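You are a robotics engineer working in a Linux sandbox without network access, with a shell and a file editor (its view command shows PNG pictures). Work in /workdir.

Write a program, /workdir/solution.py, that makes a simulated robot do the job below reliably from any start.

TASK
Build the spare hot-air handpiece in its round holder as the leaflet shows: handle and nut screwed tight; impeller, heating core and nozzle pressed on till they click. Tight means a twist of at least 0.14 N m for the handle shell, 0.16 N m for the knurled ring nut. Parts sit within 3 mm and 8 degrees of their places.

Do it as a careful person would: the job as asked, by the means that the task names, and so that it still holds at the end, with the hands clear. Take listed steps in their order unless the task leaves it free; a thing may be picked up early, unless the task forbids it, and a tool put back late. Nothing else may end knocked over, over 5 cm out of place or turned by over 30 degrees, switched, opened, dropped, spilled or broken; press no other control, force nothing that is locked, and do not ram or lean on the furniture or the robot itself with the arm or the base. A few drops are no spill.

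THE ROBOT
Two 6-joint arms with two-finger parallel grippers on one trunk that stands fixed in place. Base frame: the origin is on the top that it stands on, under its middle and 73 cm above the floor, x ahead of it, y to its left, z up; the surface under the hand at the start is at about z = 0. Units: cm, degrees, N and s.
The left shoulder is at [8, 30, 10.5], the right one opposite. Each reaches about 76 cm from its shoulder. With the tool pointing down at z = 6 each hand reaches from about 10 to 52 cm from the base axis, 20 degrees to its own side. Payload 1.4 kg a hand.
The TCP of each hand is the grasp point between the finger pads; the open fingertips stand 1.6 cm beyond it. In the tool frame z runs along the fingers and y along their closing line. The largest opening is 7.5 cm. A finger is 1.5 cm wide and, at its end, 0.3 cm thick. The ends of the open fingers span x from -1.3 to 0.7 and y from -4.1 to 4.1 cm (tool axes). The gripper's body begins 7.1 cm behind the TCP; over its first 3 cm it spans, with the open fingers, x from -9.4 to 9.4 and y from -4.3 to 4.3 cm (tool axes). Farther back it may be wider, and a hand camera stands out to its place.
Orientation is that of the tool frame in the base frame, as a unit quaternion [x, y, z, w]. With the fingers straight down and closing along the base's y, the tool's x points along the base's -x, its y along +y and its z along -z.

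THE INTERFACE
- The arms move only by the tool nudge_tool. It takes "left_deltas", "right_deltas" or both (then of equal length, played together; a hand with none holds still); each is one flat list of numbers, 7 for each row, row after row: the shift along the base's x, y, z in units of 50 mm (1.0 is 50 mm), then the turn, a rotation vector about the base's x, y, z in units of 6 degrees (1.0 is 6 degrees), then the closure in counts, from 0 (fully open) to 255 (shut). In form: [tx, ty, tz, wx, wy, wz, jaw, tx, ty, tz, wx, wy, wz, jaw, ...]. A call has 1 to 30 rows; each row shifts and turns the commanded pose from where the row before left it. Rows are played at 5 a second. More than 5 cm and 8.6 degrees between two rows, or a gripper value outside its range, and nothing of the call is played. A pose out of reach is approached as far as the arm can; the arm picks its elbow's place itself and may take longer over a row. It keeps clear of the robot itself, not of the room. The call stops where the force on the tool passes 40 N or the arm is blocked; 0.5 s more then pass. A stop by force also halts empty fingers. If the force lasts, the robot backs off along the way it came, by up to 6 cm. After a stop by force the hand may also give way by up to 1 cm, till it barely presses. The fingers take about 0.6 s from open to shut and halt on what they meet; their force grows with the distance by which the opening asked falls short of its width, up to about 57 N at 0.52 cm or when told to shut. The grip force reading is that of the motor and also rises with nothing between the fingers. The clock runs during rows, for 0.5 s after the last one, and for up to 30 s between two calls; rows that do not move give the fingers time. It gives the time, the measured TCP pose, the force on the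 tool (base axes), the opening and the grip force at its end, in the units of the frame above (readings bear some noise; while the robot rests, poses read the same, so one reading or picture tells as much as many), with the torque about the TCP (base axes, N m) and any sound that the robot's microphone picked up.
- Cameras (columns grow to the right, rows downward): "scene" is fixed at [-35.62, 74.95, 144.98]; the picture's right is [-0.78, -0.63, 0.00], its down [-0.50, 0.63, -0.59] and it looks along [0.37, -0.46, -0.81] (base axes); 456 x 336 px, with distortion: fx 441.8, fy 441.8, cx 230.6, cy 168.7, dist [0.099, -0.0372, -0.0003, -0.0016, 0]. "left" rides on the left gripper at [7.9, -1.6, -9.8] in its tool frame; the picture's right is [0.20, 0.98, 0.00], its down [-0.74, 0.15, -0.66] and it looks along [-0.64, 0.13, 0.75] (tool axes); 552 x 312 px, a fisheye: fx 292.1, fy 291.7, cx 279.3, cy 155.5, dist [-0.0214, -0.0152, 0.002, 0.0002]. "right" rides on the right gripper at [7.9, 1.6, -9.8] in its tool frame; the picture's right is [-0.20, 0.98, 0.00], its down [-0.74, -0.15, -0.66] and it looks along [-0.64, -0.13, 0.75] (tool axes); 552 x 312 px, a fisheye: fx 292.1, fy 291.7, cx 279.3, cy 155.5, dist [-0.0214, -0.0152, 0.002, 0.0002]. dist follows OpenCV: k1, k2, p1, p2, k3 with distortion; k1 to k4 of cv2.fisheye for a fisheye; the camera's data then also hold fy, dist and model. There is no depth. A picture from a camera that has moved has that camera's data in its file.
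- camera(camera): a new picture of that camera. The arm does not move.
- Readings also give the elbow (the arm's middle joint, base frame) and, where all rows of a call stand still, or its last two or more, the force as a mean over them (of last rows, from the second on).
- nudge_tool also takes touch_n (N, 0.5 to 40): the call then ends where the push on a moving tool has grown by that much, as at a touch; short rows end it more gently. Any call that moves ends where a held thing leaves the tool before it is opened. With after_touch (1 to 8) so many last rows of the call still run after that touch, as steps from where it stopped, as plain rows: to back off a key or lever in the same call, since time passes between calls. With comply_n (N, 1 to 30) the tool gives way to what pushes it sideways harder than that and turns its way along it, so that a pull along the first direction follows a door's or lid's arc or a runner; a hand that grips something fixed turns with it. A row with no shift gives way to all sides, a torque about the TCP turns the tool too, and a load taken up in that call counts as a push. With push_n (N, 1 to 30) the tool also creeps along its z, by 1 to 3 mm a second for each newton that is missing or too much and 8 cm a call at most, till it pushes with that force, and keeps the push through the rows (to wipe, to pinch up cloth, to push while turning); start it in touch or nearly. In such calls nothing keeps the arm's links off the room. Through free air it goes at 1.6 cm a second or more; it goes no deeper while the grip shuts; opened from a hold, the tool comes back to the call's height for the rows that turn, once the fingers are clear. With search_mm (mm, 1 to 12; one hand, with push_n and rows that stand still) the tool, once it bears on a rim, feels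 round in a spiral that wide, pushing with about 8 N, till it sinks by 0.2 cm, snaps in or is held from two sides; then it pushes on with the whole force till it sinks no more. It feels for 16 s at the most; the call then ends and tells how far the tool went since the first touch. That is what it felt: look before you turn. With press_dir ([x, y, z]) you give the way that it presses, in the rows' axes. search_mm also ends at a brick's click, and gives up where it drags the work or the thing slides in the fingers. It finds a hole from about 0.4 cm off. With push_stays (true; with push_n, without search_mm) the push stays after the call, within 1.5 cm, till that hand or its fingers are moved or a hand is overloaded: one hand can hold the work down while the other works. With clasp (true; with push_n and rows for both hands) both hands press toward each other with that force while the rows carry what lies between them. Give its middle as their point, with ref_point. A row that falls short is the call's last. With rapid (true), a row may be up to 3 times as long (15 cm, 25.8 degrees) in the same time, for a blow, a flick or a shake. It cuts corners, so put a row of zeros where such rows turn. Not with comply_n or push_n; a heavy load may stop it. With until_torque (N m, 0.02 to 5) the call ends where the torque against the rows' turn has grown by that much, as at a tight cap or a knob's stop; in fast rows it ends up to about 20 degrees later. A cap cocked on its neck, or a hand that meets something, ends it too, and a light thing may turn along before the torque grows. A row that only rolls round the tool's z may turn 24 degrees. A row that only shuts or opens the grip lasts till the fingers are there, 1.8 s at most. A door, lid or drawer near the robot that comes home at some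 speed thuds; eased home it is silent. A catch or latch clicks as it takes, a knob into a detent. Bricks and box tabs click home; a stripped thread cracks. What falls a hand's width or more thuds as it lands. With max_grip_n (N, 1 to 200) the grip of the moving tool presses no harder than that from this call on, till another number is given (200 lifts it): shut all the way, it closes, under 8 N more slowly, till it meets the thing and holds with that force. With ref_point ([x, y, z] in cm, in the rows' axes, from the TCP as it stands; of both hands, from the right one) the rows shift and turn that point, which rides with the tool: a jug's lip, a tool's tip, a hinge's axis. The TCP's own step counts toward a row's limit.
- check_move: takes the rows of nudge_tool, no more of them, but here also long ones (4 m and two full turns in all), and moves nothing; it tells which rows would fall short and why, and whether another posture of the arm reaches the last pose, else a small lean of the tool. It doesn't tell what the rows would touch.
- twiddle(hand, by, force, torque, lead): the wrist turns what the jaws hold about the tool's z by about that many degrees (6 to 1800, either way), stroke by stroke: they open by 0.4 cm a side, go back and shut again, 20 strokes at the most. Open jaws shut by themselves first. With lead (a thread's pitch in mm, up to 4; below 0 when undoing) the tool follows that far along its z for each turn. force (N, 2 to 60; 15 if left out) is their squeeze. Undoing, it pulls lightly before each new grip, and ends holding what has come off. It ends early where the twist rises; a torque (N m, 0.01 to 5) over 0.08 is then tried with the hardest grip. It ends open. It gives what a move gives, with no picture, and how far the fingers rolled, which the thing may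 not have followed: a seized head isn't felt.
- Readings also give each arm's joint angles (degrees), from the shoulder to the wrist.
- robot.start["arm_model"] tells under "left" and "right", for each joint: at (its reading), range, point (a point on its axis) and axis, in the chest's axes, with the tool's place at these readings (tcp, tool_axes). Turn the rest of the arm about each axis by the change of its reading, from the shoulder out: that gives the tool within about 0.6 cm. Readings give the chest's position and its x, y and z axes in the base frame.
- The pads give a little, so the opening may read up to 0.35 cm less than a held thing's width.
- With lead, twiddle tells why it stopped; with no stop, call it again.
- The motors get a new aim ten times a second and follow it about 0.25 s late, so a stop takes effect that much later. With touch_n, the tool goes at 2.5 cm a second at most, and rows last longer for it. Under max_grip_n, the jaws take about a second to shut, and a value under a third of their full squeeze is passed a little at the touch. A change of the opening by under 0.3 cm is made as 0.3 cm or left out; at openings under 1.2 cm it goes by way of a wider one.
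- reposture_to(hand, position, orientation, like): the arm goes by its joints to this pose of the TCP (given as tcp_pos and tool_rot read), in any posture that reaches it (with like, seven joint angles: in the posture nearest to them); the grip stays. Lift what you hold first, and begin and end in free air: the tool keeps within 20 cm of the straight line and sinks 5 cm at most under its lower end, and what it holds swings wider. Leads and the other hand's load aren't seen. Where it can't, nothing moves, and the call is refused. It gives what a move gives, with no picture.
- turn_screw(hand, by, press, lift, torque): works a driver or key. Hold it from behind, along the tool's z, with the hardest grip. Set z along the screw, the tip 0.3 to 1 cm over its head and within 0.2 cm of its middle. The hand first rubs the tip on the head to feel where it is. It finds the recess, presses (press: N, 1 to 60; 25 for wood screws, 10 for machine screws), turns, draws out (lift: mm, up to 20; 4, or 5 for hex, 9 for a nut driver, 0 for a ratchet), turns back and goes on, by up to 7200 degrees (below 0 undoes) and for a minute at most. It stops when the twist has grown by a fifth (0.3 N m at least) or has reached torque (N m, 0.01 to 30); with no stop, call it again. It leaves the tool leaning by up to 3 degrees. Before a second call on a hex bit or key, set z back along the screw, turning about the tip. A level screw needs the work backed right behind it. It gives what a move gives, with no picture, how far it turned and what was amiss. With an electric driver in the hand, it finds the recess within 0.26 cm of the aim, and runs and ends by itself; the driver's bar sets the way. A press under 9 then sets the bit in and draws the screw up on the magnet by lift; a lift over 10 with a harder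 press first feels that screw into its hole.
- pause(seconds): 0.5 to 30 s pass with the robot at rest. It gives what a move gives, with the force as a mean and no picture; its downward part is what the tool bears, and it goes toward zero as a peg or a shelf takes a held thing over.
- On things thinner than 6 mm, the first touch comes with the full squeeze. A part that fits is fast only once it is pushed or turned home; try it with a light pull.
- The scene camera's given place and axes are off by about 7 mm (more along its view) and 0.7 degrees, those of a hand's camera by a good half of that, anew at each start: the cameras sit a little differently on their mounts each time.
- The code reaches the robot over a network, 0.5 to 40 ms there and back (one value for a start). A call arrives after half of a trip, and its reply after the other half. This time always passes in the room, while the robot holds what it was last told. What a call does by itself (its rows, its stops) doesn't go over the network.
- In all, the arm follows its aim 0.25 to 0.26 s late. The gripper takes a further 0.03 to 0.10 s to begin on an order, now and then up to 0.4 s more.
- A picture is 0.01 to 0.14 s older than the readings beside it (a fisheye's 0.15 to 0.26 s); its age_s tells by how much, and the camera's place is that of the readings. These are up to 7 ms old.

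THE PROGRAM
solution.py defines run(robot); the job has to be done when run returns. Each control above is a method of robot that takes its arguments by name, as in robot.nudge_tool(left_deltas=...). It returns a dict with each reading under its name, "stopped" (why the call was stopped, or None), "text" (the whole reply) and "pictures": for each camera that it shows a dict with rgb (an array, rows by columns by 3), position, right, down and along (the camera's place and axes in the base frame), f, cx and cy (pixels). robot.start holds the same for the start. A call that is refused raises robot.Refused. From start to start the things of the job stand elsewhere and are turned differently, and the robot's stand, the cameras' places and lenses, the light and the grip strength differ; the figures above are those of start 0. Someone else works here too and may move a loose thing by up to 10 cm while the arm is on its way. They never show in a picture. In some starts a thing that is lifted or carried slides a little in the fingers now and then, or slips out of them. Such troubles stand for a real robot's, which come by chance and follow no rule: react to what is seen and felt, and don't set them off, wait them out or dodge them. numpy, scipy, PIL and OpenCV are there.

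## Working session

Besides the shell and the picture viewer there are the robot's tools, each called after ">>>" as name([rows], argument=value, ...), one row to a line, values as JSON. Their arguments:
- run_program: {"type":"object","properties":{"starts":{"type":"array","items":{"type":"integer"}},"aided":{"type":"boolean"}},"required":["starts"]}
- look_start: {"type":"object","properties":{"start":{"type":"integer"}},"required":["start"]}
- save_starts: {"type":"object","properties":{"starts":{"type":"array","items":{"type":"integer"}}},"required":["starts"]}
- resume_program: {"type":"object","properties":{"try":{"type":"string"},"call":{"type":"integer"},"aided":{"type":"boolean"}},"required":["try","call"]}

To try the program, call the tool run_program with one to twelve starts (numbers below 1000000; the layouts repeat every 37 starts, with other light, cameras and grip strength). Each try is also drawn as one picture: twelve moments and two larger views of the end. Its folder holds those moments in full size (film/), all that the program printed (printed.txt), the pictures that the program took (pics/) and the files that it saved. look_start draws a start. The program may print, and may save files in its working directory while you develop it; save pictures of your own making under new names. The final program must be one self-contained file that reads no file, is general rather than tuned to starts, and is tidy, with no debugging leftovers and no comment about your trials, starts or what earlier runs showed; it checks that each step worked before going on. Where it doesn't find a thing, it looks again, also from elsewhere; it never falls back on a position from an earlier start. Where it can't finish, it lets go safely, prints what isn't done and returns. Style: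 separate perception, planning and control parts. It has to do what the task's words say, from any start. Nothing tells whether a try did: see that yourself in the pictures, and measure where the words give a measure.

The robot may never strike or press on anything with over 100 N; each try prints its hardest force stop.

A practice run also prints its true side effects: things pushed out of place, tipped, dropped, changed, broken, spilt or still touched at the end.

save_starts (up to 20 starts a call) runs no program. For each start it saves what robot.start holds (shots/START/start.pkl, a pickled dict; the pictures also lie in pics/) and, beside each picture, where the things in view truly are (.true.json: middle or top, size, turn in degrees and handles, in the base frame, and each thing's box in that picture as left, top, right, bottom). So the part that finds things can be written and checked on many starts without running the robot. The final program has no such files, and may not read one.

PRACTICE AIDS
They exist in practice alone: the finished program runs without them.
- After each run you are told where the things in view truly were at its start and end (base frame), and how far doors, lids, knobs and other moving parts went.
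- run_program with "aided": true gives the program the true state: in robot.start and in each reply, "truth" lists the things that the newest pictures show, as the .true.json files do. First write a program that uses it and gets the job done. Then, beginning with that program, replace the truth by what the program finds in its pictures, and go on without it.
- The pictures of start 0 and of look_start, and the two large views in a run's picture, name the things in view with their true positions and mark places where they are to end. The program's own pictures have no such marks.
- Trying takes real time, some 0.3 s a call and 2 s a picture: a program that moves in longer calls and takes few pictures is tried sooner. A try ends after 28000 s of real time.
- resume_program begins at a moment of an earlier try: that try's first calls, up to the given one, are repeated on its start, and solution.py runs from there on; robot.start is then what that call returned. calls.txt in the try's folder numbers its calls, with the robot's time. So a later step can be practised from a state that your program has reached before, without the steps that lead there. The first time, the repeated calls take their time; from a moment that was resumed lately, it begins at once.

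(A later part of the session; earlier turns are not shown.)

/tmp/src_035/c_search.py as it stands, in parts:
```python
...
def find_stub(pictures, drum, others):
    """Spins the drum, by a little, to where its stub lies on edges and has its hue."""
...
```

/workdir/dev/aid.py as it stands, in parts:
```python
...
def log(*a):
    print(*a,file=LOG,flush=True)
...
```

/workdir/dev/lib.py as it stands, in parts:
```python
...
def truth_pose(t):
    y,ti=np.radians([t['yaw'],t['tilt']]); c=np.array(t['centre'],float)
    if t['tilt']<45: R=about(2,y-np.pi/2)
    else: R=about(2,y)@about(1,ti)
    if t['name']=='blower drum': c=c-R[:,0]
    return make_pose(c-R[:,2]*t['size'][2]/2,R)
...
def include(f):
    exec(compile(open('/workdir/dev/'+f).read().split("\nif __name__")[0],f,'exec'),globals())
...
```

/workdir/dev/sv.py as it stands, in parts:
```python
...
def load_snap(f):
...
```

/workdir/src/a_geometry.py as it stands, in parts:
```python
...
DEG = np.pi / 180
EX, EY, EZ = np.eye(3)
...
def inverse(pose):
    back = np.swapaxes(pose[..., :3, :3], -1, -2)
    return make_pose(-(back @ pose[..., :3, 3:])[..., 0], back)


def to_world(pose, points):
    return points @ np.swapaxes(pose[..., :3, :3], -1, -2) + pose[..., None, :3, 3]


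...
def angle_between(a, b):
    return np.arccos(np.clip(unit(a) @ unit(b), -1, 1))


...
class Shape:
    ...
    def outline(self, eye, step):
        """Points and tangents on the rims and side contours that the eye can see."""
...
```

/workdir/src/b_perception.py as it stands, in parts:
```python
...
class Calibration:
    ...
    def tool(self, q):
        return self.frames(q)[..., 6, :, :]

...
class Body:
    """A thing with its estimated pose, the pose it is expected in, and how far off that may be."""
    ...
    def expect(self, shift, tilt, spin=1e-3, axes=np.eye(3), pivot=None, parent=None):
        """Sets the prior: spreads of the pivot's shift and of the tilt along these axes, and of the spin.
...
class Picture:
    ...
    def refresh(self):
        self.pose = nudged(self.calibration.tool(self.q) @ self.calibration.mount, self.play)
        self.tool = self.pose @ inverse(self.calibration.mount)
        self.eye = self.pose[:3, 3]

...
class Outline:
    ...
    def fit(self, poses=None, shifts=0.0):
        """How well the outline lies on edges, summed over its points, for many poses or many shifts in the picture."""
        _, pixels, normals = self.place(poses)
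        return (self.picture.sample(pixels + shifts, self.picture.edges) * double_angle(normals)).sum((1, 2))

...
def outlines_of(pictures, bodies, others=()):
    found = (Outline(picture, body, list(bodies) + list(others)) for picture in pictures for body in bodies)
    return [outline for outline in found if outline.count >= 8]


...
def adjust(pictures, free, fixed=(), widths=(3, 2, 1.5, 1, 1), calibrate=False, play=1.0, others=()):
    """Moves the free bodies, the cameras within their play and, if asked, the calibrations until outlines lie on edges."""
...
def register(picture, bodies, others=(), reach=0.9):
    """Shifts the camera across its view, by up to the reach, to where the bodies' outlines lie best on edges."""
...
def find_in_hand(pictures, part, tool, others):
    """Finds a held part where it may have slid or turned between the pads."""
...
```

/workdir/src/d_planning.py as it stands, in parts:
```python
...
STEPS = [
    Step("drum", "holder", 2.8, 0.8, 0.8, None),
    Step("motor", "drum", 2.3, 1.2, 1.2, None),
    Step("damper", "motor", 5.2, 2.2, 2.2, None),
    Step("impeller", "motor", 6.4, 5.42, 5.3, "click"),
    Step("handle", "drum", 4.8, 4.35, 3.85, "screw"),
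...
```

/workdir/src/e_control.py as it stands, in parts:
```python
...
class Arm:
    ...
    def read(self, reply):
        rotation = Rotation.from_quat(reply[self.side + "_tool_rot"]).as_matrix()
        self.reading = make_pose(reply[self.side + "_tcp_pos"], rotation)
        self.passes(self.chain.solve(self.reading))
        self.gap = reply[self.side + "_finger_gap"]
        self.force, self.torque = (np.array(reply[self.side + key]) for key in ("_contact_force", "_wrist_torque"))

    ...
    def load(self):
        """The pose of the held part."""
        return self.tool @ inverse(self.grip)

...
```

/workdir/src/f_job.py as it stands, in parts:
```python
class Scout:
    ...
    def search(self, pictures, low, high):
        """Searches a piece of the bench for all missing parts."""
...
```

```bash
cd /workdir && cat dev/aid.py && cat > dev/t21.py <<'EOF'
exec(open('/workdir/dev/lib.py').read()); include('sv.py')
MODE=['old']
def best_pose(pictures, body, poses, penalty=0.0, others=()):
    outlines = outlines_of(pictures, [body], others)
    if outlines:
        if MODE[0]=='old': fit = np.mean([outline.fit(poses) / outline.count for outline in outlines], 0)
        elif MODE[0]=='sum': fit = sum(o.fit(poses) for o in outlines) / (sum(o.count for o in outlines)+20)
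        elif MODE[0]=='w': fit = np.mean([outline.fit(poses) / (outline.count+40) for outline in outlines], 0)
        body.pose = poses[(fit - penalty).argmax()]
        CNT[:]=[o.count for o in outlines]
CNT=[]
def run(f,mode,grip=None):
    MODE[0]=mode
    st,cal,pics,W=load_snap(f); pics=pics[:2]; n=st['body'][0]; own=pics[0]
    if grip is None: grip=st['arms'][own.calibration.side][4]
    for p in pics: p.play=np.zeros(6); p.refresh()
    holder,*stack=W.built.values(); part=Body(n,own.tool@inverse(grip))
    for p in pics: register(p,[holder]+stack,[part])
    part.pose=own.tool@inverse(grip); find_in_hand(pics,part,own.tool,stack)
    if n=='drum': find_stub(pics,part,stack)
    part.expect([0.15, 0.03, 0.15], [0.7 * DEG, 3 * DEG, 0.7 * DEG], 2 * DEG if n == "drum" else 1e-3, own.tool[:3, :3], own.tool[:3, 3], own)
    adjust(pics,[part]+stack,[holder,*W.loose.values()],(2,1.5,1,1),play=2)
    g=W.built[[s for s in STEPS if s.name==n][0].guide]; T=st['truth']
    if g.name=='holder': return None
    tp,tg=truth_pose(T[n]),truth_pose(T['drum'])
    e=(part.middle-to_world(tp,part.shape.height/2*EZ)[0])-(g.foot-tg[:3,3])*(1,1,0)
    return e*10,np.degrees(angle_between(part.axis,tp[:3,2])),list(CNT)
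if __name__=='__main__':
    R=[]
    for d in sorted(glob.glob('runs/036_start*'))[int(sys.argv[1])::2]:
        prev=None
        for f in sorted(glob.glob(d+'/s*_meas*.pkl')):
            st=pickle.load(open(f,'rb')); n=st['body'][0]; side=st['pics'][0]['side']
            grip=prev[2] if prev and prev[:2]==(n,side) else None
            prev=(n,side,st['arms'][side][4])
            r=[run(f,m,grip) for m in ('old','sum','w')]
            if r[0] is None: continue
            R.append([np.linalg.norm(x[0]) for x in r])
            if max(np.linalg.norm(r[0][0]-x[0]) for x in r)>0.8 or R[-1][0]>3: print(f[9:],r[0][2],*['%s %.1f |'%(x[0].round(1),x[1]) for x in r],flush=True)
    print(len(R),np.percentile(R,[50,80,95,100],axis=0))
EOF
export OMP_NUM_THREADS=1 OPENBLAS_NUM_THREADS=1
(timeout 560 python dev/t21.py 0 > /tmp/o0 2>&1 &) ; timeout 560 python dev/t21.py 1 > /tmp/o1 2>&1; sleep 5; cat /tmp/o0 /tmp/o1
```

```text
import pickle, time, traceback
np.set_printoptions(precision=2,suppress=True,linewidth=250)
#LIB
T0=time.time()
LOG=open('log.txt','w')
def log(*a):
    print(*a,file=LOG,flush=True)
def fmt(x):
    if isinstance(x,np.ndarray) and x.shape==(6,): return str((x*np.r_[[10]*3,[1/DEG]*3]).round(1))
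    if isinstance(x,float): return '%.2f'%x
    return str(x)
class Spy:
    def __init__(s,robot): s.r=robot; s.start=robot.start; s.Refused=robot.Refused; s.truth={}; s.n=0; s.job=None; s.last=robot.start; s.when={}; s.upd(robot.start)
    def upd(s,r):
        for t in r.get('truth') or []:
            n=SHORT.get(t['name'],t['name']); o=s.truth.get(n); s.truth[n]=t
            if s.job and o and n in SHAPES and n in s.job.world.loose:
                d=np.subtract(t['centre'],o['centre'])
                if np.linalg.norm(d)>0.35 and np.linalg.norm(s.job.world.loose[n].middle-t['centre'])>0.35+(n=='drum'): log('%d t=%.0f TRUTH-MOVED'%(s.n,s.last['t']),n,o['centre'],'->',t['centre'],'tilt',o['tilt'],t['tilt'],'last seen call',s.when.get(n))
            s.when[n]=s.n
        if r.get('truth') is not None: s.seen=[SHORT.get(t['name']) for t in r['truth']]
        elif not hasattr(s,'seen'): s.seen=[]
    def __getattr__(s,k):
        def f(**kw):
            r=getattr(s.r,k)(**kw); s.n+=1; s.upd(r)
            if k!='camera':
                s.last=r
                extra=[l for l in r['text'].split('\n') if not l.startswith(('t:','left_','right_','chest','left joints allow','right joints allow','stops so far')) and l.strip()]
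                if extra or r['stopped']: log('   [call %d t=%.0f]'%(s.n,r['t']),{a:b for a,b in kw.items() if 'deltas' not in a},'STOP' if r['stopped'] else '','|',' / '.join(extra)[:300])
            return r
        return f
def pack(p):
    return dict(rgb=cv2.imencode('.png',p.rgb)[1],focal=p.focal,centre=p.centre,lens=p.lens,q=p.q,play=p.play,gap=p.gap,side=p.calibration.side,other=p.other_arm[1:])
def snapshot(job,name,**more):
    st=dict(loose={n:b.pose for n,b in job.world.loose.items()},built={n:b.pose for n,b in job.world.built.items()},
      arms={s:(a.calibration.values,a.jaw,a.slack,a.held and a.held.name,a.grip,a.engaged,a.opening,a.q) for s,a in job.arms.items()},fix=[(f.pose,f.half) for f in job.furniture],
      missing=job.missing,done=job.done,clicked=bool(job.rig.clicked),call=job.rig.robot.n,model=job.rig.robot.start['arm_model'],chest=job.rig.robot.start['chest position'],truth=job.rig.robot.truth,**more)
    pickle.dump(st,open('s%04d_%s.pkl'%(job.rig.robot.n,name),'wb'))
def note(self,kind,*w):
    try: note2(self,kind,*w)
    except Exception: log('note failed',traceback.format_exc())
def note2(self,kind,*w):
    spy=self.rig.robot; spy.job=self
    def tr(b):
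        t=spy.truth.get(b.name)
        if t is None: return '%s z %.2f tilt %.1f'%(b.name,b.foot[2],angle_between(b.axis,EZ)/DEG)
        T=truth_pose(t); m=T[:3,3]+T[:3,2]*b.shape.height/2
        return '%s z %.2f tilt %.1f/%s err %s%s'%(b.name,b.foot[2],angle_between(b.axis,EZ)/DEG,t['tilt'],((b.middle-m)*10).round(1),' yaw %.0f'%(wrap(azimuth(b.pose[:3,0])-azimuth(T[:3,0]))/DEG) if b.name=='drum' else '')
    head='%d t=%.0f w=%.0f %s'%(spy.n,spy.last['t'],time.time()-T0,kind)
    if kind=='take':
        n,p,b,tw,worth=w; log(head,tr(b),'moved',fmt(tw),'worth %.2f'%worth)
        cv2.imwrite('v%04d_take_%s.jpg'%(spy.n,n),draw(p,[b],around=b.middle,half=b.shape.reach*1.5,size=400))
        snapshot(self,'take_'+n,pics=[pack(p)],body=(n,b.pose))
    elif kind in('gone','found'):
        b,ps=w; log(head,tr(b),b.middle)
        cv2.imwrite('v%04d_%s_%s.jpg'%(spy.n,kind,b.name),np.hstack([draw(p,[b],around=b.middle,half=b.shape.reach*2.5,size=300) for p in best_views(ps,b,4)]))
        snapshot(self,kind+'_'+b.name,pics=[pack(p) for p in ps],body=(b.name,b.pose))
    elif kind in('measure','HEIGHT'):
        n,ps,b=w[:3]; g=w[3] if kind=='measure' else b.parent
        log(head,tr(b),'| rel',(to_local(g.pose,b.foot)*10)[:2].round(1),'sup',np.array([[o.support() if o.count else -1 for x in (b,g) for o in [Outline(p,x,[b]+list(self.world.built.values()))]] for p in ps]).ravel(),'play',(np.array([np.linalg.norm(p.play[3:]) for p in ps])/DEG).round(1),*(['exp %.2f worth %.2f'%w[3:]] if kind=='HEIGHT' else []))
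        B=[b]+[x for x in self.world.built.values() if x is not b]
        cv2.imwrite('v%04d_%s_%s.jpg'%(spy.n,kind[:4],n),np.hstack([draw(p,bb,around=b.foot,half=4.5,size=360) for p in ps[:2] for bb in (B,[])]))
        snapshot(self,kind[:4]+'_'+n,pics=[pack(p) for p in ps],body=(n,b.pose))
    elif kind=='survey':
        log(head,'holder',self.world.built['holder'].foot,'missing',list(self.missing),'furniture',len(self.furniture)); log('   ',' | '.join(tr(b) for b in self.world.loose.values()))
        snapshot(self,'survey',pics=[pack(p) for p in w[0]])
    elif kind=='PLAN':
        n,p=w
        log(head,n,'cost %.1f'%p.cost,p.side,*([] if p.side is None else ['early',p.early,'skew %.0f'%(p.skew/DEG),'from',self.world.loose[n].middle.round(0),'tool',(self.world.loose[n].pose@p.grip)[:3,2],'->',(p.goal@p.grip)[:3,2],'to',p.goal[:3,3].round(0)]))
    elif kind=='done':
        log(head,w[0].name); snapshot(self,'done_'+w[0].name)
    elif kind=='SETBACK':
        log(head,w[0],'@',[f.name for f in traceback.extract_tb(w[0].__traceback__)][1:]); snapshot(self,'setback')
    else: log(head,*[fmt(x) for x in w])
Scout.note=note
def load_state(job,st):
    job.world.loose={n:on_bench(Body(n,np.array(p)),0.25) for n,p in st['loose'].items()}
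    job.world.built={}
    for n,p in st['built'].items():
        b=Body(n,np.array(p))
        if n=='holder': job.world.built[n]=on_bench(b)
        else: job.world.build([s for s in STEPS if s.name==n][0],b.foot[2])
    job.furniture=[Block(np.array(p),h) for p,h in st['fix']]; job.world.fixtures=job.furniture+neighbours(job.world)
    job.missing={n:None if p is None else np.array(p) for n,p in st['missing'].items()}; job.done=list(st['done']); job.rig.clicked=st['clicked']
    for s,(v,jaw,slack,held,grip,engaged,opening,q) in st['arms'].items():
        a=job.arms[s]; a.calibration.values=np.array(v); a.jaw=jaw; a.slack=np.array(slack); a.engaged=engaged; a.opening=opening
        if held: a.grip=np.array(grip); a.held=Body(held,a.tool@inverse(a.grip))
start0/s0585_meas_mica.pkl [np.int64(78), np.int64(20)] [-1.  -0.1  0.9] 1.6 | [0.9 1.8 1.1] 10.7 | [-1.  -0.1  0.9] 1.6 |
start14/s0145_meas_motor.pkl [np.int64(81), np.int64(14)] [-1.1 -0.2  3.6] 3.3 | [-1.7 -0.9  0.9] 1.0 | [-1.6 -0.8  0.8] 1.1 |
start14/s0165_meas_motor.pkl [np.int64(83), np.int64(11)] [0.9 2.3 4.5] 11.7 | [-0.7  0.4  0.1] 4.3 | [-0.7  0.4  0.1] 4.3 |
start14/s0179_meas_motor.pkl [np.int64(89)] [-2.4 -2.   2. ] 10.6 | [-2.4 -1.9  2. ] 10.4 | [-2.4 -1.9  2. ] 10.4 |
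start16/s0331_meas_handle.pkl [np.int64(133), np.int64(122)] [ 1.7  2.2 -1.7] 2.7 | [ 1.7  2.2 -1.7] 2.7 | [ 1.7  2.2 -1.7] 2.7 |
start18/s0150_meas_motor.pkl [np.int64(84), np.int64(14)] [-0.7  0.2  7.2] 1.5 | [-1.1 -0.2 -0.2] 2.0 | [-1.  -0.1 -0.2] 2.2 |
start18/s0167_meas_motor.pkl [np.int64(64), np.int64(10)] [ 5.5  6.  -8.7] 8.9 | [-3.6 -2.5  4.7] 10.0 | [-4.2 -3.1  5.6] 10.4 |
start18/s0203_meas_motor.pkl [np.int64(79), np.int64(17)] [ 8.5 -0.8  2.5] 9.1 | [ 9.5 -1.3 -7.3] 14.3 | [10.9 -0.9 -8.9] 5.6 |
start18/s1026_meas_nozzle.pkl [np.int64(78), np.int64(25)] [-0.9  0.1  1.4] 5.1 | [2.6 0.8 1.3] 8.3 | [0.4 0.2 1.5] 7.0 |
start46/s0153_meas_motor.pkl [np.int64(85), np.int64(13)] [-2.3  1.8  5.8] 5.1 | [-0.9  0.8  0.7] 0.6 | [-0.9  0.8  0.7] 0.6 |
start46/s0171_meas_motor.pkl [np.int64(83), np.int64(17)] [-1.5  0.6 -3.9] 18.4 | [-0.3 -0.3 -0. ] 5.1 | [ 0.1 -0.6  0.1] 3.7 |
start46/s0192_meas_motor.pkl [np.int64(107), np.int64(55)] [-5.6 -3.7 -1.9] 26.5 | [-5.1 -3.5 -2.2] 25.7 | [-5.6 -3.7 -1.9] 26.5 |
start46/s0514_meas_sleeve.pkl [np.int64(218), np.int64(51)] [0.3 0.1 1. ] 0.4 | [-0.2  0.1  1.9] 4.5 | [0.3 0.1 1. ] 0.4 |
start10/s0150_meas_motor.pkl [np.int64(85), np.int64(16)] [-3.5 -2.5  7.1] 9.4 | [-0.6  0.  -0.3] 2.8 | [-0.6  0.  -0.3] 2.8 |
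start15/s0615_meas_barrel.pkl [np.int64(121), np.int64(82)] [-1.5  0.   2.4] 1.5 | [-1.4 -0.   3.2] 1.1 | [-1.4 -0.   3.2] 1.1 |
start15/s0622_meas_barrel.pkl [np.int64(121), np.int64(82)] [-1.  -0.3  3. ] 0.2 | [-1.  -0.3  3. ] 0.2 | [-1.  -0.3  3. ] 0.2 |
start17/s0606_meas_mica.pkl [np.int64(60), np.int64(33)] [0.1 0.3 3.3] 0.1 | [0.1 0.3 3.3] 0.1 | [0.1 0.3 3.3] 0.1 |
start19/s0627_meas_barrel.pkl [np.int64(122), np.int64(80)] [-0.6 -0.4  3.1] 0.1 | [-0.6 -0.4  3.1] 0.1 | [-0.6 -0.4  3.1] 0.1 |
start53/s0724_meas_nut.pkl [np.int64(174), np.int64(50)] [-2.2  2.4  1.6] 5.3 | [-2.1  2.3  1.6] 5.4 | [-2.1  2.3  1.6] 5.3 |
start53/s0740_meas_nut.pkl [np.int64(174), np.int64(53)] [-0.2  0.2  0.4] 3.4 | [-1.8  2.4  1.3] 1.2 | [-1.6  2.3  0.6] 2.7 |
start53/s0961_meas_nozzle.pkl [np.int64(79), np.int64(33)] [0.8 1.4 0.1] 2.1 | [0.6 1.1 0.2] 2.4 | [-0.3 -0.1  0.4] 1.5 |
start53/s0986_meas_nozzle.pkl [np.int64(112), np.int64(41)] [2.8 1.2 0.2] 24.2 | [2.7 1.4 0.3] 25.7 | [2.7 1.4 0.3] 25.7 |
158 [[1.14 1.15 1.12]
 [1.67 1.68 1.67]
 [2.46 2.46 2.46]
 [8.3  3.53 3.53]]
```

```bash
cd /workdir && grep -n -E "^(9[3-9][0-9]|10[0-9][0-9]) " runs/036_start53/log.txt | cut -c1-220 | head -50; grep -E "^(7[0-6][0-9]) " runs/036_start53/log.txt | cut -c1-220 | head -30
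```

```text
201:930 t=1263 w=990 PLAN nozzle cost 9.0 right early 0.0 skew 0 from [21. 13.  2.] tool [ 0.17  0.62 -0.77] -> [ 0.32  0.56 -0.77] to [ 27. -12.  23.]
202:934 t=1274 w=995 take nozzle z -0.00 tilt 0.0/0 err [-7.5 -5.7 -0.5] moved [ 0.1  1.4 -0.   0.   0.  -0. ] worth 0.53
203:946 t=1286 w=1002 gripped 2.97 3.12 [ 0.8  0.9  0.7  0.4 -0.2  0.1]
204:951 t=1294 w=1011 slid [-1.8  0.1  1.1 -0.1 -2.   0.1]
205:951 t=1294 w=1011 measure nozzle z 24.84 tilt 2.7/1 err [-9.1 -6.  -0.2] | rel [ 0.6 -2.8] sup [0.47 0.68 0.58 0.64] play [0.1 0.1]
206:961 t=1301 w=1020 slid [-1.8 -0.4  1.7  0.2 -1.6 -0.2]
207:961 t=1301 w=1020 measure nozzle z 23.83 tilt 1.7/2 err [-7.5 -4.2 -0.2] | rel [-2.  -2.2] sup [0.52 0.65 0.34 0.68] play [0.2 0.1]
208:968 t=1308 w=1027    down 23.36 [-2.47 -3.4 ] 3.17 [-0.1 -0.5  4.5]
209:971 t=1311 w=1032    press [-0.4 -0.1 -0.5 -0.   0.   0.1] 2.85 [ 0.3 -0.2  3.9]
210:972 t=1312 w=1033    press [-1.3 -1.  -1.  -0.   0.1 -0.2] 5.71 [ 0.2 -0.1  6.8]
211:973 t=1314 w=1035    press [-1.1 -1.  -3.3 -0.6  0.4 -0.3] 8.11 [0.3 0.2 7.3]
212:974 t=1315 w=1037    press [-1.9 -1.1 -5.2 -0.9  0.8  0.2] 10.61 [-0.2 -0.3  9.9]
213:975 t=1316 w=1039    press [-1.8 -1.1 -7.9 -0.8  0.9  0. ] 12.81 [-0.4  0.7 13. ]
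214:976 t=1318 w=1041    press [ -1.   -0.5 -10.4  -0.6   0.8  -0. ] 15.05 [-0.5  1.1 14.4]
215:977 t=1319 w=1043    press [ -1.1  -1.  -12.7  -0.5   0.9   0.2] 17.38 [ 0.9  0.5 17.6]
216:978 t=1320 w=1046    press [ -1.5  -1.7 -14.8  -0.3   0.6  -0. ] 19.68 [ 0.2 -0.1 18.3]
217:979 t=1322 w=1048    press [ -1.2  -1.1 -15.1  -0.3   0.4  -0.1] 22.49 [ 0.1  0.2 22.7]
218:980 t=1323 w=1050    press [ -1.7  -1.2 -15.7  -0.3   0.6  -0.1] 25.36 [ 0.2  1.  24.4]
219:984 t=1326 w=1056 slid [ 3.4 -0.  -4.9 -0.3 26.9  0.3]
220:986 t=1331 w=1068 slid [-0.3  0.   0.1 -0.1  0.5  0.3]
221:986 t=1331 w=1068 measure nozzle z 23.15 tilt 26.4/27 err [-7.2 -6.2  0.1] | rel [0.2 0.1] sup [0.45 0.53 0.44 0.55 0.67 0.58] play [0.1 0.3 0.2]
222:997 t=1341 w=1083    down 23.06 [-1.5  -1.33] 1.72 [-0.1  1.4  2.7]
223:1000 t=1345 w=1088    press [-0.3 -0.4 -0.9 -0.2  0.2 -0. ] 2.82 [0.5 1.  4.4]
224:1001 t=1346 w=1090    press [-0.8 -0.8 -5.1 -0.5  0.8 -0. ] 5.15 [1.1 0.7 6.8]
225:1002 t=1348 w=1092    press [-1.2 -1.5 -8.6 -0.6  1.1 -0.2] 7.60 [1.  0.8 8.6]
226:1003 t=1349 w=1094    press [ -0.8  -1.8 -10.8  -0.7   1.   -0.2] 10.21 [ 0.9  2.  12.1]
227:1004 t=1350 w=1096    press [ -1.   -1.6 -12.5  -0.3   0.4  -0.2] 12.86 [-0.1  0.5 14.5]
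229:1005 t=1352 w=1098    press [ -2.4  -2.1 -18.5  -0.7   1.4  -0.4] 14.98 [ 1.3  0.7 15.7]
230:1010 t=1356 w=1103 HEIGHT nozzle z 22.25 tilt 0.2/2 err [-8.5 -5.6  0. ] | rel [-0.6 -1. ] sup [0.52 0.64 0.46 0.71] play [0.2 0.2] exp 22.27 worth 0.46
231:1010 t=1356 w=1103 done nozzle
700 t=931 w=760    down 16.37 [-0.71  1.4 ] 1.56 [-0.6  0.1  2.5]
705 t=935 w=765 HEIGHT insulator z 16.37 tilt 0.3/0 err [-9.  -3.9  0.7] | rel [-0.  -0.1] sup [0.72 0.64 0.65 0.66] play [0.1 0.2] exp 16.30 worth 0.65
705 t=935 w=765 done insulator
705 t=935 w=765 PLAN nut cost 0.8 left early 0.0 skew 0 from [25. -4.  1.] tool [ 0.32 -0.56 -0.77] -> [ 0.32 -0.56 -0.77] to [ 27. -12.  15.]
709 t=943 w=768 take nut z 0.01 tilt 0.1/0 err [-6.7 -7.  -0.4] moved [ 1.5 -1.2  0.   0.   0.   0. ] worth 0.49
718 t=953 w=772 gripped 4.23 4.28 [-0.6  0.3 -0.8  0.   0.3  0.2]
724 t=962 w=779 slid [ 1.9 -0.4 -4.   0.7  5.8 -0.7]
724 t=962 w=779 measure nut z 25.02 tilt 5.3/1 err [-10.   -2.    1.6] | rel [ 7.2 -4.1] sup [0.54 0.66 0.47 0.71] play [0.1 0.2]
740 t=974 w=787 slid [-1.8  0.2  3.1 -0.1 -4.   0. ]
740 t=974 w=787 measure nut z 23.36 tilt 3.3/5 err [-8.2 -4.3  0.1] | rel [-2.1  3.8] sup [0.51 0.79 0.54 0.73] play [0.1 0.2]
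756 t=990 w=801    down 15.52 [0.81 1.37] 1.58 [ 0.2 -0.5  2.7]
761 t=994 w=806 HEIGHT nut z 15.50 tilt 0.9/0 err [-9.4 -5.   0.5] | rel [ 0.  -0.1] sup [0.45 0.62 0.62 0.78] play [0.2 0.2] exp 15.45 worth 0.51
761 t=994 w=806 STROKES 3.70 left 8 [ 0.74 -0.2  -0.64]
765 t=1002 w=810 take nut z 15.46 tilt 0.4/0 err [-8.7 -5.1  0.1] moved [0. 0. 0. 0. 0. 0.] worth 0.00
```

```bash
cd /workdir && sed -n 272,296p src/f_job.py; cat src/e_control.py
```

```text
        self.note("measure", step.name, pictures, part, self.world.built[step.guide])  #DEV
        return arm.tool @ inverse(pictures[0].tool) @ self.world.built[step.guide].pose

    def aim(self, arm, step, guide, height):
        """The tool pose that has the held part's foot at this height on the guide's axis."""
        now = arm.load
        rotation = guide[:3, :3] if step.name == "drum" else swing(now[:3, 2], guide[:3, 2]) @ now[:3, :3]
        return make_pose(guide[:3, 3] + guide[:3, 2] * (height - guide[2, 3]) / guide[2, 2], rotation) @ arm.grip

    def hover(self, arm, step, guide, height, tolerance):
        arm.settle(self.aim(arm, step, guide, height), tolerance, inverse(arm.grip)[:3, 3])

    def bring(self, arm, step, plan):
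        """Carries the held part over the stack and lines it up just above its mouth. Gives the height to let it go at."""
        above = self.world.top + HOVER
        tools = [shifted(plan.goal, (h - step.rest) * EZ) @ arm.grip for h in (step.mouth + 0.4, above, step.rest)]
        self.intent = arm.side, tools[2]
        self.park(self.rig.other(arm), arm.calibration.solve(tools[1]))
        self.travel(arm, arm.calibration.solve(tools[1]))
        self.watch(arm, tools + [backed_off(tools[2], BACK_OFF)], step, step.mouth + 0.4)
        guide = self.measure(arm, step)
        early = self.release_height(arm, step, plan.early)
        self.hover(arm, step, guide, above - 0.2, 0.1)
        arm.slide(self.aim(arm, step, guide, step.mouth + 0.6), 0.6, touch_n=8)
        self.hover(arm, step, guide, step.mouth + 0.4, 0.06)


# ======================================================================================================================
# Control: the arms, and the job done with them
# ======================================================================================================================

class Setback(Exception):
    """A move or a step did not turn out as planned."""


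class NoWay(Setback):
    """There is no free route."""


class Moved(Setback):
    """A part is not where it was last seen."""


TROUBLES = (Setback, ValueError, IndexError, cv2.error)  # the latter come of pictures or postures that give nothing to work on


class Arm:
    """One arm: its newest readings, and moves that aim at true poses."""

    BACKLASH = np.array([0.12, 0, 0, 0.05, 0.04, 0]) * DEG
    HELD_BACK = "the robot held it back"

    def __init__(self, rig, side):
        self.rig, self.side = rig, side
        chain = Chain(rig.robot.start["arm_model"][side], np.array([0, 0, rig.robot.start["chest position"][2]]))
        self.chain, self.calibration = chain, Calibration(chain, side)
        self.motors, self.command, self.free_lead, self.slack = None, None, None, np.zeros(6)
        self.jaw, self.opening, self.bias = 0.0, OPEN_GAP, np.zeros(6)  # bias: how far the calibration is off hereabouts
        self.held, self.grip, self.engaged = None, None, False  # engaged: the fingers are round a part, or on their way there

    def read(self, reply):
        rotation = Rotation.from_quat(reply[self.side + "_tool_rot"]).as_matrix()
        self.reading = make_pose(reply[self.side + "_tcp_pos"], rotation)
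        self.passes(self.chain.solve(self.reading))
        self.gap = reply[self.side + "_finger_gap"]
        self.force, self.torque = (np.array(reply[self.side + key]) for key in ("_contact_force", "_wrist_torque"))

    def passes(self, motors):
        """The joints trail their motors by the backlash, on the side that they came from."""
        if self.motors is not None:
            self.slack = np.clip(self.slack - (motors - self.motors), -self.BACKLASH, self.BACKLASH)
        self.motors = motors

    @property
    def q(self):
        return self.motors + self.slack

    @property
    def tool(self):
        return self.calibration.tool(self.q)

    @property
    def lead(self):
        """How far the command is ahead of the motors: the joints are springs, so this is what pushes."""
        return self.command - self.motors

    @property
    def load(self):
        """The pose of the held part."""
        return self.tool @ inverse(self.grip)

    @property
    def slipped(self):
        return self.held is not None and self.gap < width_of(self.held.name) - 0.6

    @property
    def push(self):
        """The force with which the fingertips press down, counted from the last tare."""
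        return (self.lead - self.free_lead) @ self.chain.levers(self.motors, EZ) / self.chain.softness(self.motors, EZ)

    def tare(self):
        self.free_lead = self.lead

    def lead_for(self, push):
        """The further lead that makes the fingertips press straight down with this force."""
        return push * self.chain.levers(self.motors, EZ) / self.chain.STIFFNESS

    def relax(self):
        """Takes off whatever push has built up since the last tare."""
        count = int(np.linalg.norm((self.lead - self.free_lead) * JOINT_LEVERS) / 1.5) + 1
        self.play([self.motors] * count, rests=1, lead=self.free_lead)

    def play(self, postures, rests=0, lead=None, **options):
        """Plays one row for each posture, then so many rows at rest. The lead stays, or changes evenly to a new one."""
        leads = np.linspace(self.lead, self.lead if lead is None else lead, len(postures) + 1)
        commands = np.vstack([self.command, np.reshape(postures, (-1, 6)) + leads[1:]])
        commands = np.vstack([commands] + [commands[-1]] * rests)
        poses = self.chain.tool(commands)
        twists = [twist_between(a, b) for a, b in zip(poses, poses[1:])]
        for first in range(0, len(twists), 30):
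            rows = [float(x) for twist in twists[first:first + 30] for x in (*twist[:3] / 5, *twist[3:] / (6 * DEG), self.jaw)]
            for posture in postures[first:first + 30][:-1]:
                self.passes(posture)
            reply = self.rig.call("nudge_tool", **{self.side + "_deltas": rows}, **options)
            self.command = self.motors if reply["stopped"] else commands[min(first + 30, len(twists))]
            if "out of reach" in reply["text"] and not reply["stopped"]:
                self.command = self.motors + leads[-1]
                return {**reply, "stopped": self.HELD_BACK}
            if self.slipped:
                raise Setback(f"the {self.held.name} slipped out of the {self.side} hand")
            if reply["stopped"]:
                break
        return reply

    def follow(self, corners, speed=1.0):
        """Moves through these postures in free air, starting and ending gently. Gives one that the robot bars, or None."""
        self.bias = np.zeros(6)
        dense = np.vstack([between(a, b, 0.3) for a, b in zip([self.motors] + list(corners[1:-1]), corners[1:])])
        tools = self.chain.tool(dense)
        turns = np.linalg.norm(tools[1:, :3, :3] - tools[:-1, :3, :3], axis=(1, 2)) / np.sqrt(2)
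        steps = np.maximum(np.linalg.norm(np.diff(tools[:, :3, 3], axis=0), axis=1) / 4.0, turns / (7.5 * DEG))
        length = np.r_[0, np.cumsum(steps + 1e-6)] / speed
        count = int(length[-1]) + 3
        pace = np.minimum(np.minimum(np.arange(count), np.arange(count)[::-1]) + 1, 3)
        stations = np.cumsum(pace) / pace.sum() * length[-1]
        reply = self.play(np.stack([np.interp(stations, length, joint) for joint in dense.T], 1), rests=2)
        if reply["stopped"] == self.HELD_BACK:
            return dense[min(way(dense, self.motors).argmin() + 12, len(dense) - 1)] if way(self.motors, dense[-1]) > 3 else None
        if reply["stopped"]:
            raise Setback(f"the {self.side} arm was stopped on its way: {reply['stopped']}")
        return None

    def trace(self, tools, **options):
        """Moves the tool through these true poses, one a row."""
        postures = self.calibration.solve(np.array(tools)) - self.calibration.solve(self.tool) + self.motors
        if self.chain.room(postures).min() < min(0.5 * DEG, self.chain.room(self.motors) - 0.5 * DEG):
            raise Setback(f"a pose is out of the {self.side} arm's reach")
        return self.play(postures, **options)

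    def slide(self, tool, step=1.5, **options):
        """Moves the tool straight to a true pose, by at most step a row."""
        start = self.tool
        twist = twist_between(start, tool)
        count = int(max(np.linalg.norm(twist[:3]) / step, np.linalg.norm(twist[3:]) / (5 * DEG))) + 1
        return self.trace([nudged(start, twist * (i + 1) / count) for i in range(count)], **options)

    def circle(self, centre, angle, step=7 * DEG, **options):
        """Takes the tool round an upright axis, by at most step a row."""
        angles = np.linspace(0, angle, int(abs(angle) / step) + 2)[1:]
        return self.trace(make_pose(centre, about(2, angles)) @ make_pose(-centre) @ self.tool, **options)

    def settle(self, tool, tolerance=0.1, point=np.zeros(3), tries=8):
        """Corrects the pose until a point (tool axes) is within the tolerance of its place; height counts half."""
        lead = self.lead
        for _ in range(tries):
            now = self.tool
            miss = (to_world(tool, point) - to_world(now, point))[0] * (1, 1, 0.5)
            if np.linalg.norm(miss) < tolerance and np.linalg.norm(twist_between(now, tool)[3:]) < 0.5 * DEG + 4 * DEG * tolerance:
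                return True
            if self.slide(tool)["stopped"] or way(lead, self.lead) > 1.5:
                break
        return False

    def open_to(self, gap):
        self.opening, self.jaw = gap, float(np.clip(255 * (1 - gap / OPEN_GAP), 0, 255))
        return self.play([], rests=2)

    def shut(self, force):
        self.jaw = 255.0
        return self.play([], rests=4, max_grip_n=force)


class Rig:
    """The robot: its two arms, their cameras, and the calls that reach it."""

    def __init__(self, robot):
        self.robot, self.clicked = robot, False
        self.arms = {side: Arm(self, side) for side in SIDES}
        for arm in self.arms.values():
            arm.read(robot.start)
            arm.command = arm.motors
            arm.tare()
        self.calibrations = {side: arm.calibration for side, arm in self.arms.items()}

    def call(self, control, **arguments):
        try:
            reply = getattr(self.robot, control)(**arguments)
        except self.robot.Refused as refusal:
            raise Setback(f"a move was refused ({refusal})") from refusal
        for arm in self.arms.values():
            arm.read(reply)
        heard = " ".join(line for line in reply["text"].splitlines() if line.startswith("heard"))
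        self.clicked |= "snap" in heard or "click" in heard
        return reply

    def other(self, arm):
        return self.arms[SIDES[arm.side == SIDES[0]]]

    def picture(self, arm):
        other = self.other(arm)
        data = self.robot.camera(camera=arm.side)["pictures"][arm.side]
        return Picture(data, arm.calibration, arm.gap, arm.slack, arm.bias, (other.calibration, other.q, other.gap))
```

```bash
cd /workdir && cat > /tmp/dn.py <<'EOF'
import re,glob,numpy as np,collections
D=collections.defaultdict(list)
for f in sorted(glob.glob('runs/03[3-6]_start*/log.txt')):
    L=open(f).read().split('\n'); name=None
    for i,l in enumerate(L):
        m=re.search(r' measure (\w+)',l)
        if m: name=m.group(1)
        m=re.search(r' down ([\d.]+) \[\s*(\S+)\s+(\S+?)\s*\]',l)
        if m:
            nxt=[x for x in L[i+1:i+16] if x and not x.startswith('   [')]
            acc=not any(k in nxt[0] for k in ('slid','SETB'))
            r=np.hypot(float(m.group(2)),float(m.group(3)))
            npress=0
            for x in nxt:
                if ' press ' in x: npress+=1
                else: break
            if acc: D[name].append((round(r,1),f[5:16],npress))
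for n,v in D.items(): print(n,len(v),np.percentile([x[0] for x in v],[50,90]),sorted(v)[-3:])
EOF
python /tmp/dn.py; grep -n "STEPS = " -A22 src/a_geometry.py src/d_planning.py | cut -c1-200; sed -n '/^961 /,/^968 /p' runs/036_start53/log.txt | cut -c1-250; awk '$1>=958 && $1<=972' runs/036_start53/calls.txt | cut -c1-200
```

```text
drum 26 [0.6 1. ] [(np.float64(1.0), '035_start13', 0), (np.float64(1.1), '035_start8/', 0), (np.float64(1.1), '036_start53', 0)]
motor 25 [0.5 1.1] [(np.float64(1.1), '036_start18', 0), (np.float64(1.4), '035_start7/', 0), (np.float64(2.3), '036_start14', 0)]
damper 25 [0.3  0.76] [(np.float64(0.8), '036_start18', 0), (np.float64(0.8), '036_start46', 0), (np.float64(1.0), '036_start17', 0)]
impeller 25 [0.5 1.1] [(np.float64(1.1), '036_start43', 6), (np.float64(1.3), '035_start8/', 7), (np.float64(1.6), '036_start10', 7)]
handle 25 [1.9  2.76] [(np.float64(2.8), '036_start19', 0), (np.float64(3.0), '036_start15', 0), (np.float64(3.1), '035_start13', 0)]
sleeve 25 [1.7  2.96] [(np.float64(3.0), '035_start2/', 0), (np.float64(3.1), '035_start16', 0), (np.float64(3.3), '035_start13', 0)]
trim 25 [1.6  1.96] [(np.float64(2.0), '035_start9/', 0), (np.float64(2.1), '035_start1/', 0), (np.float64(2.2), '035_start3/', 0)]
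core 24 [1.05 1.97] [(np.float64(2.0), '036_start10', 0), (np.float64(2.1), '035_start11', 0), (np.float64(2.1), '036_start0/', 0)]
mica 24 [2.   2.64] [(np.float64(2.7), '035_start12', 0), (np.float64(2.8), '036_start10', 0), (np.float64(3.5), '036_start19', 0)]
barrel 24 [2.35 3.21] [(np.float64(3.3), '036_start19', 0), (np.float64(3.8), '035_start12', 0), (np.float64(4.1), '036_start43', 0)]
insulator 24 [1.4 2.3] [(np.float64(2.3), '036_start18', 0), (np.float64(2.7), '035_start11', 0), (np.float64(3.5), '033_start6/', 0)]
nut 24 [1.2 1.8] [(np.float64(1.8), '036_start17', 0), (np.float64(1.9), '036_start14', 0), (np.float64(2.7), '035_start13', 0)]
guard 24 [1.65 2.14] [(np.float64(2.2), '035_start8/', 0), (np.float64(2.4), '036_start19', 0), (np.float64(3.0), '036_start16', 0)]
nozzle 25 [1.3  2.16] [(np.float64(2.2), '036_start10', 6), (np.float64(2.4), '036_start16', 6), (np.float64(4.2), '036_start53', 10)]
src/d_planning.py:10:STEPS = [
src/d_planning.py-11-    Step("drum", "holder", 2.8, 0.8, 0.8, None),
src/d_planning.py-12-    Step("motor", "drum", 2.3, 1.2, 1.2, None),
src/d_planning.py-13-    Step("damper", "motor", 5.2, 2.2, 2.2, None),
src/d_planning.py-14-    Step("impeller", "motor", 6.4, 5.42, 5.3, "click"),
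src/d_planning.py-15-    Step("handle", "drum", 4.8, 4.35, 3.85, "screw"),
src/d_planning.py-16-    Step("sleeve", "handle", 16.05, 8.42, 8.42, None),
src/d_planning.py-17-    Step("trim", "handle", 16.05, 13.42, 13.42, None),
src/d_planning.py-18-    Step("core", "handle", 16.95, 16.2, 16.05, "click"),
src/d_planning.py-19-    Step("mica", "core", 22.45, 17.05, 17.05, None),
src/d_planning.py-20-    Step("barrel", "mica", 22.05, 16.05, 16.05, None),
src/d_planning.py-21-    Step("insulator", "barrel", 23.45, 16.3, 16.3, None),
src/d_planning.py-22-    Step("nut", "barrel", 23.45, 15.45, 14.97, "screw"),
src/d_planning.py-23-    Step("guard", "barrel", 23.45, 17.68, 17.68, None),
src/d_planning.py-24-    Step("nozzle", "barrel", 23.45, 23.2, 22.27, "click"),
src/d_planning.py-25-]
src/d_planning.py-26-# The stretch of each part's height where the pads may take it.
src/d_planning.py-27-WALLS = {"drum": (0, 3.15), "motor": (0, 3.95), "damper": (0, 2.8), "impeller": (0, 1.4), "handle": (4.8, 12.1),
src/d_planning.py-28-         "sleeve": (0, 5), "trim": (0, 1.2), "core": (1.1, 6.3), "mica": (0, 5), "barrel": (0.3, 7.4),
src/d_planning.py-29-         "insulator": (0, 0.8), "nut": (0, 2.45), "guard": (0, 3.2), "nozzle": (0, 1.35)}
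src/d_planning.py-30-SKEWS, ROLLS = np.array([0, 16, -16, 32, -32, 46, -46]) * DEG, np.array([0, 7.5]) * DEG
src/d_planning.py-31-JOINT_ROOM, FINGER_ROOM, RELEASE_ROOM, BACK_OFF, HOVER = 4 * DEG, 0.8, 0.35, 5.0, 1.0
src/d_planning.py-32-LONGEST_LEVER, REGRIP_COST, RELAY_COST = 14, 9, 8
961 t=1301 w=1020 slid [-1.8 -0.4  1.7  0.2 -1.6 -0.2]
961 t=1301 w=1020 measure nozzle z 23.83 tilt 1.7/2 err [-7.5 -4.2 -0.2] | rel [-2.  -2.2] sup [0.52 0.65 0.34 0.68] play [0.2 0.1]
968 t=1308 w=1027    down 23.36 [-2.47 -3.4 ] 3.17 [-0.1 -0.5  4.5]
958 1300.0 s nudge_tool
959 1300.7 s nudge_tool
960 1300.7 s camera
961 1300.7 s camera
962 1301.9 s nudge_tool
963 1302.6 s nudge_tool
964 1303.3 s nudge_tool
965 1304.1 s nudge_tool
966 1305.2 s nudge_tool
967 1306.3 s nudge_tool
968 1307.5 s nudge_tool
969 1308.4 s nudge_tool
970 1309.7 s nudge_tool
971 1311.0 s nudge_tool
972 1312.4 s nudge_tool
```

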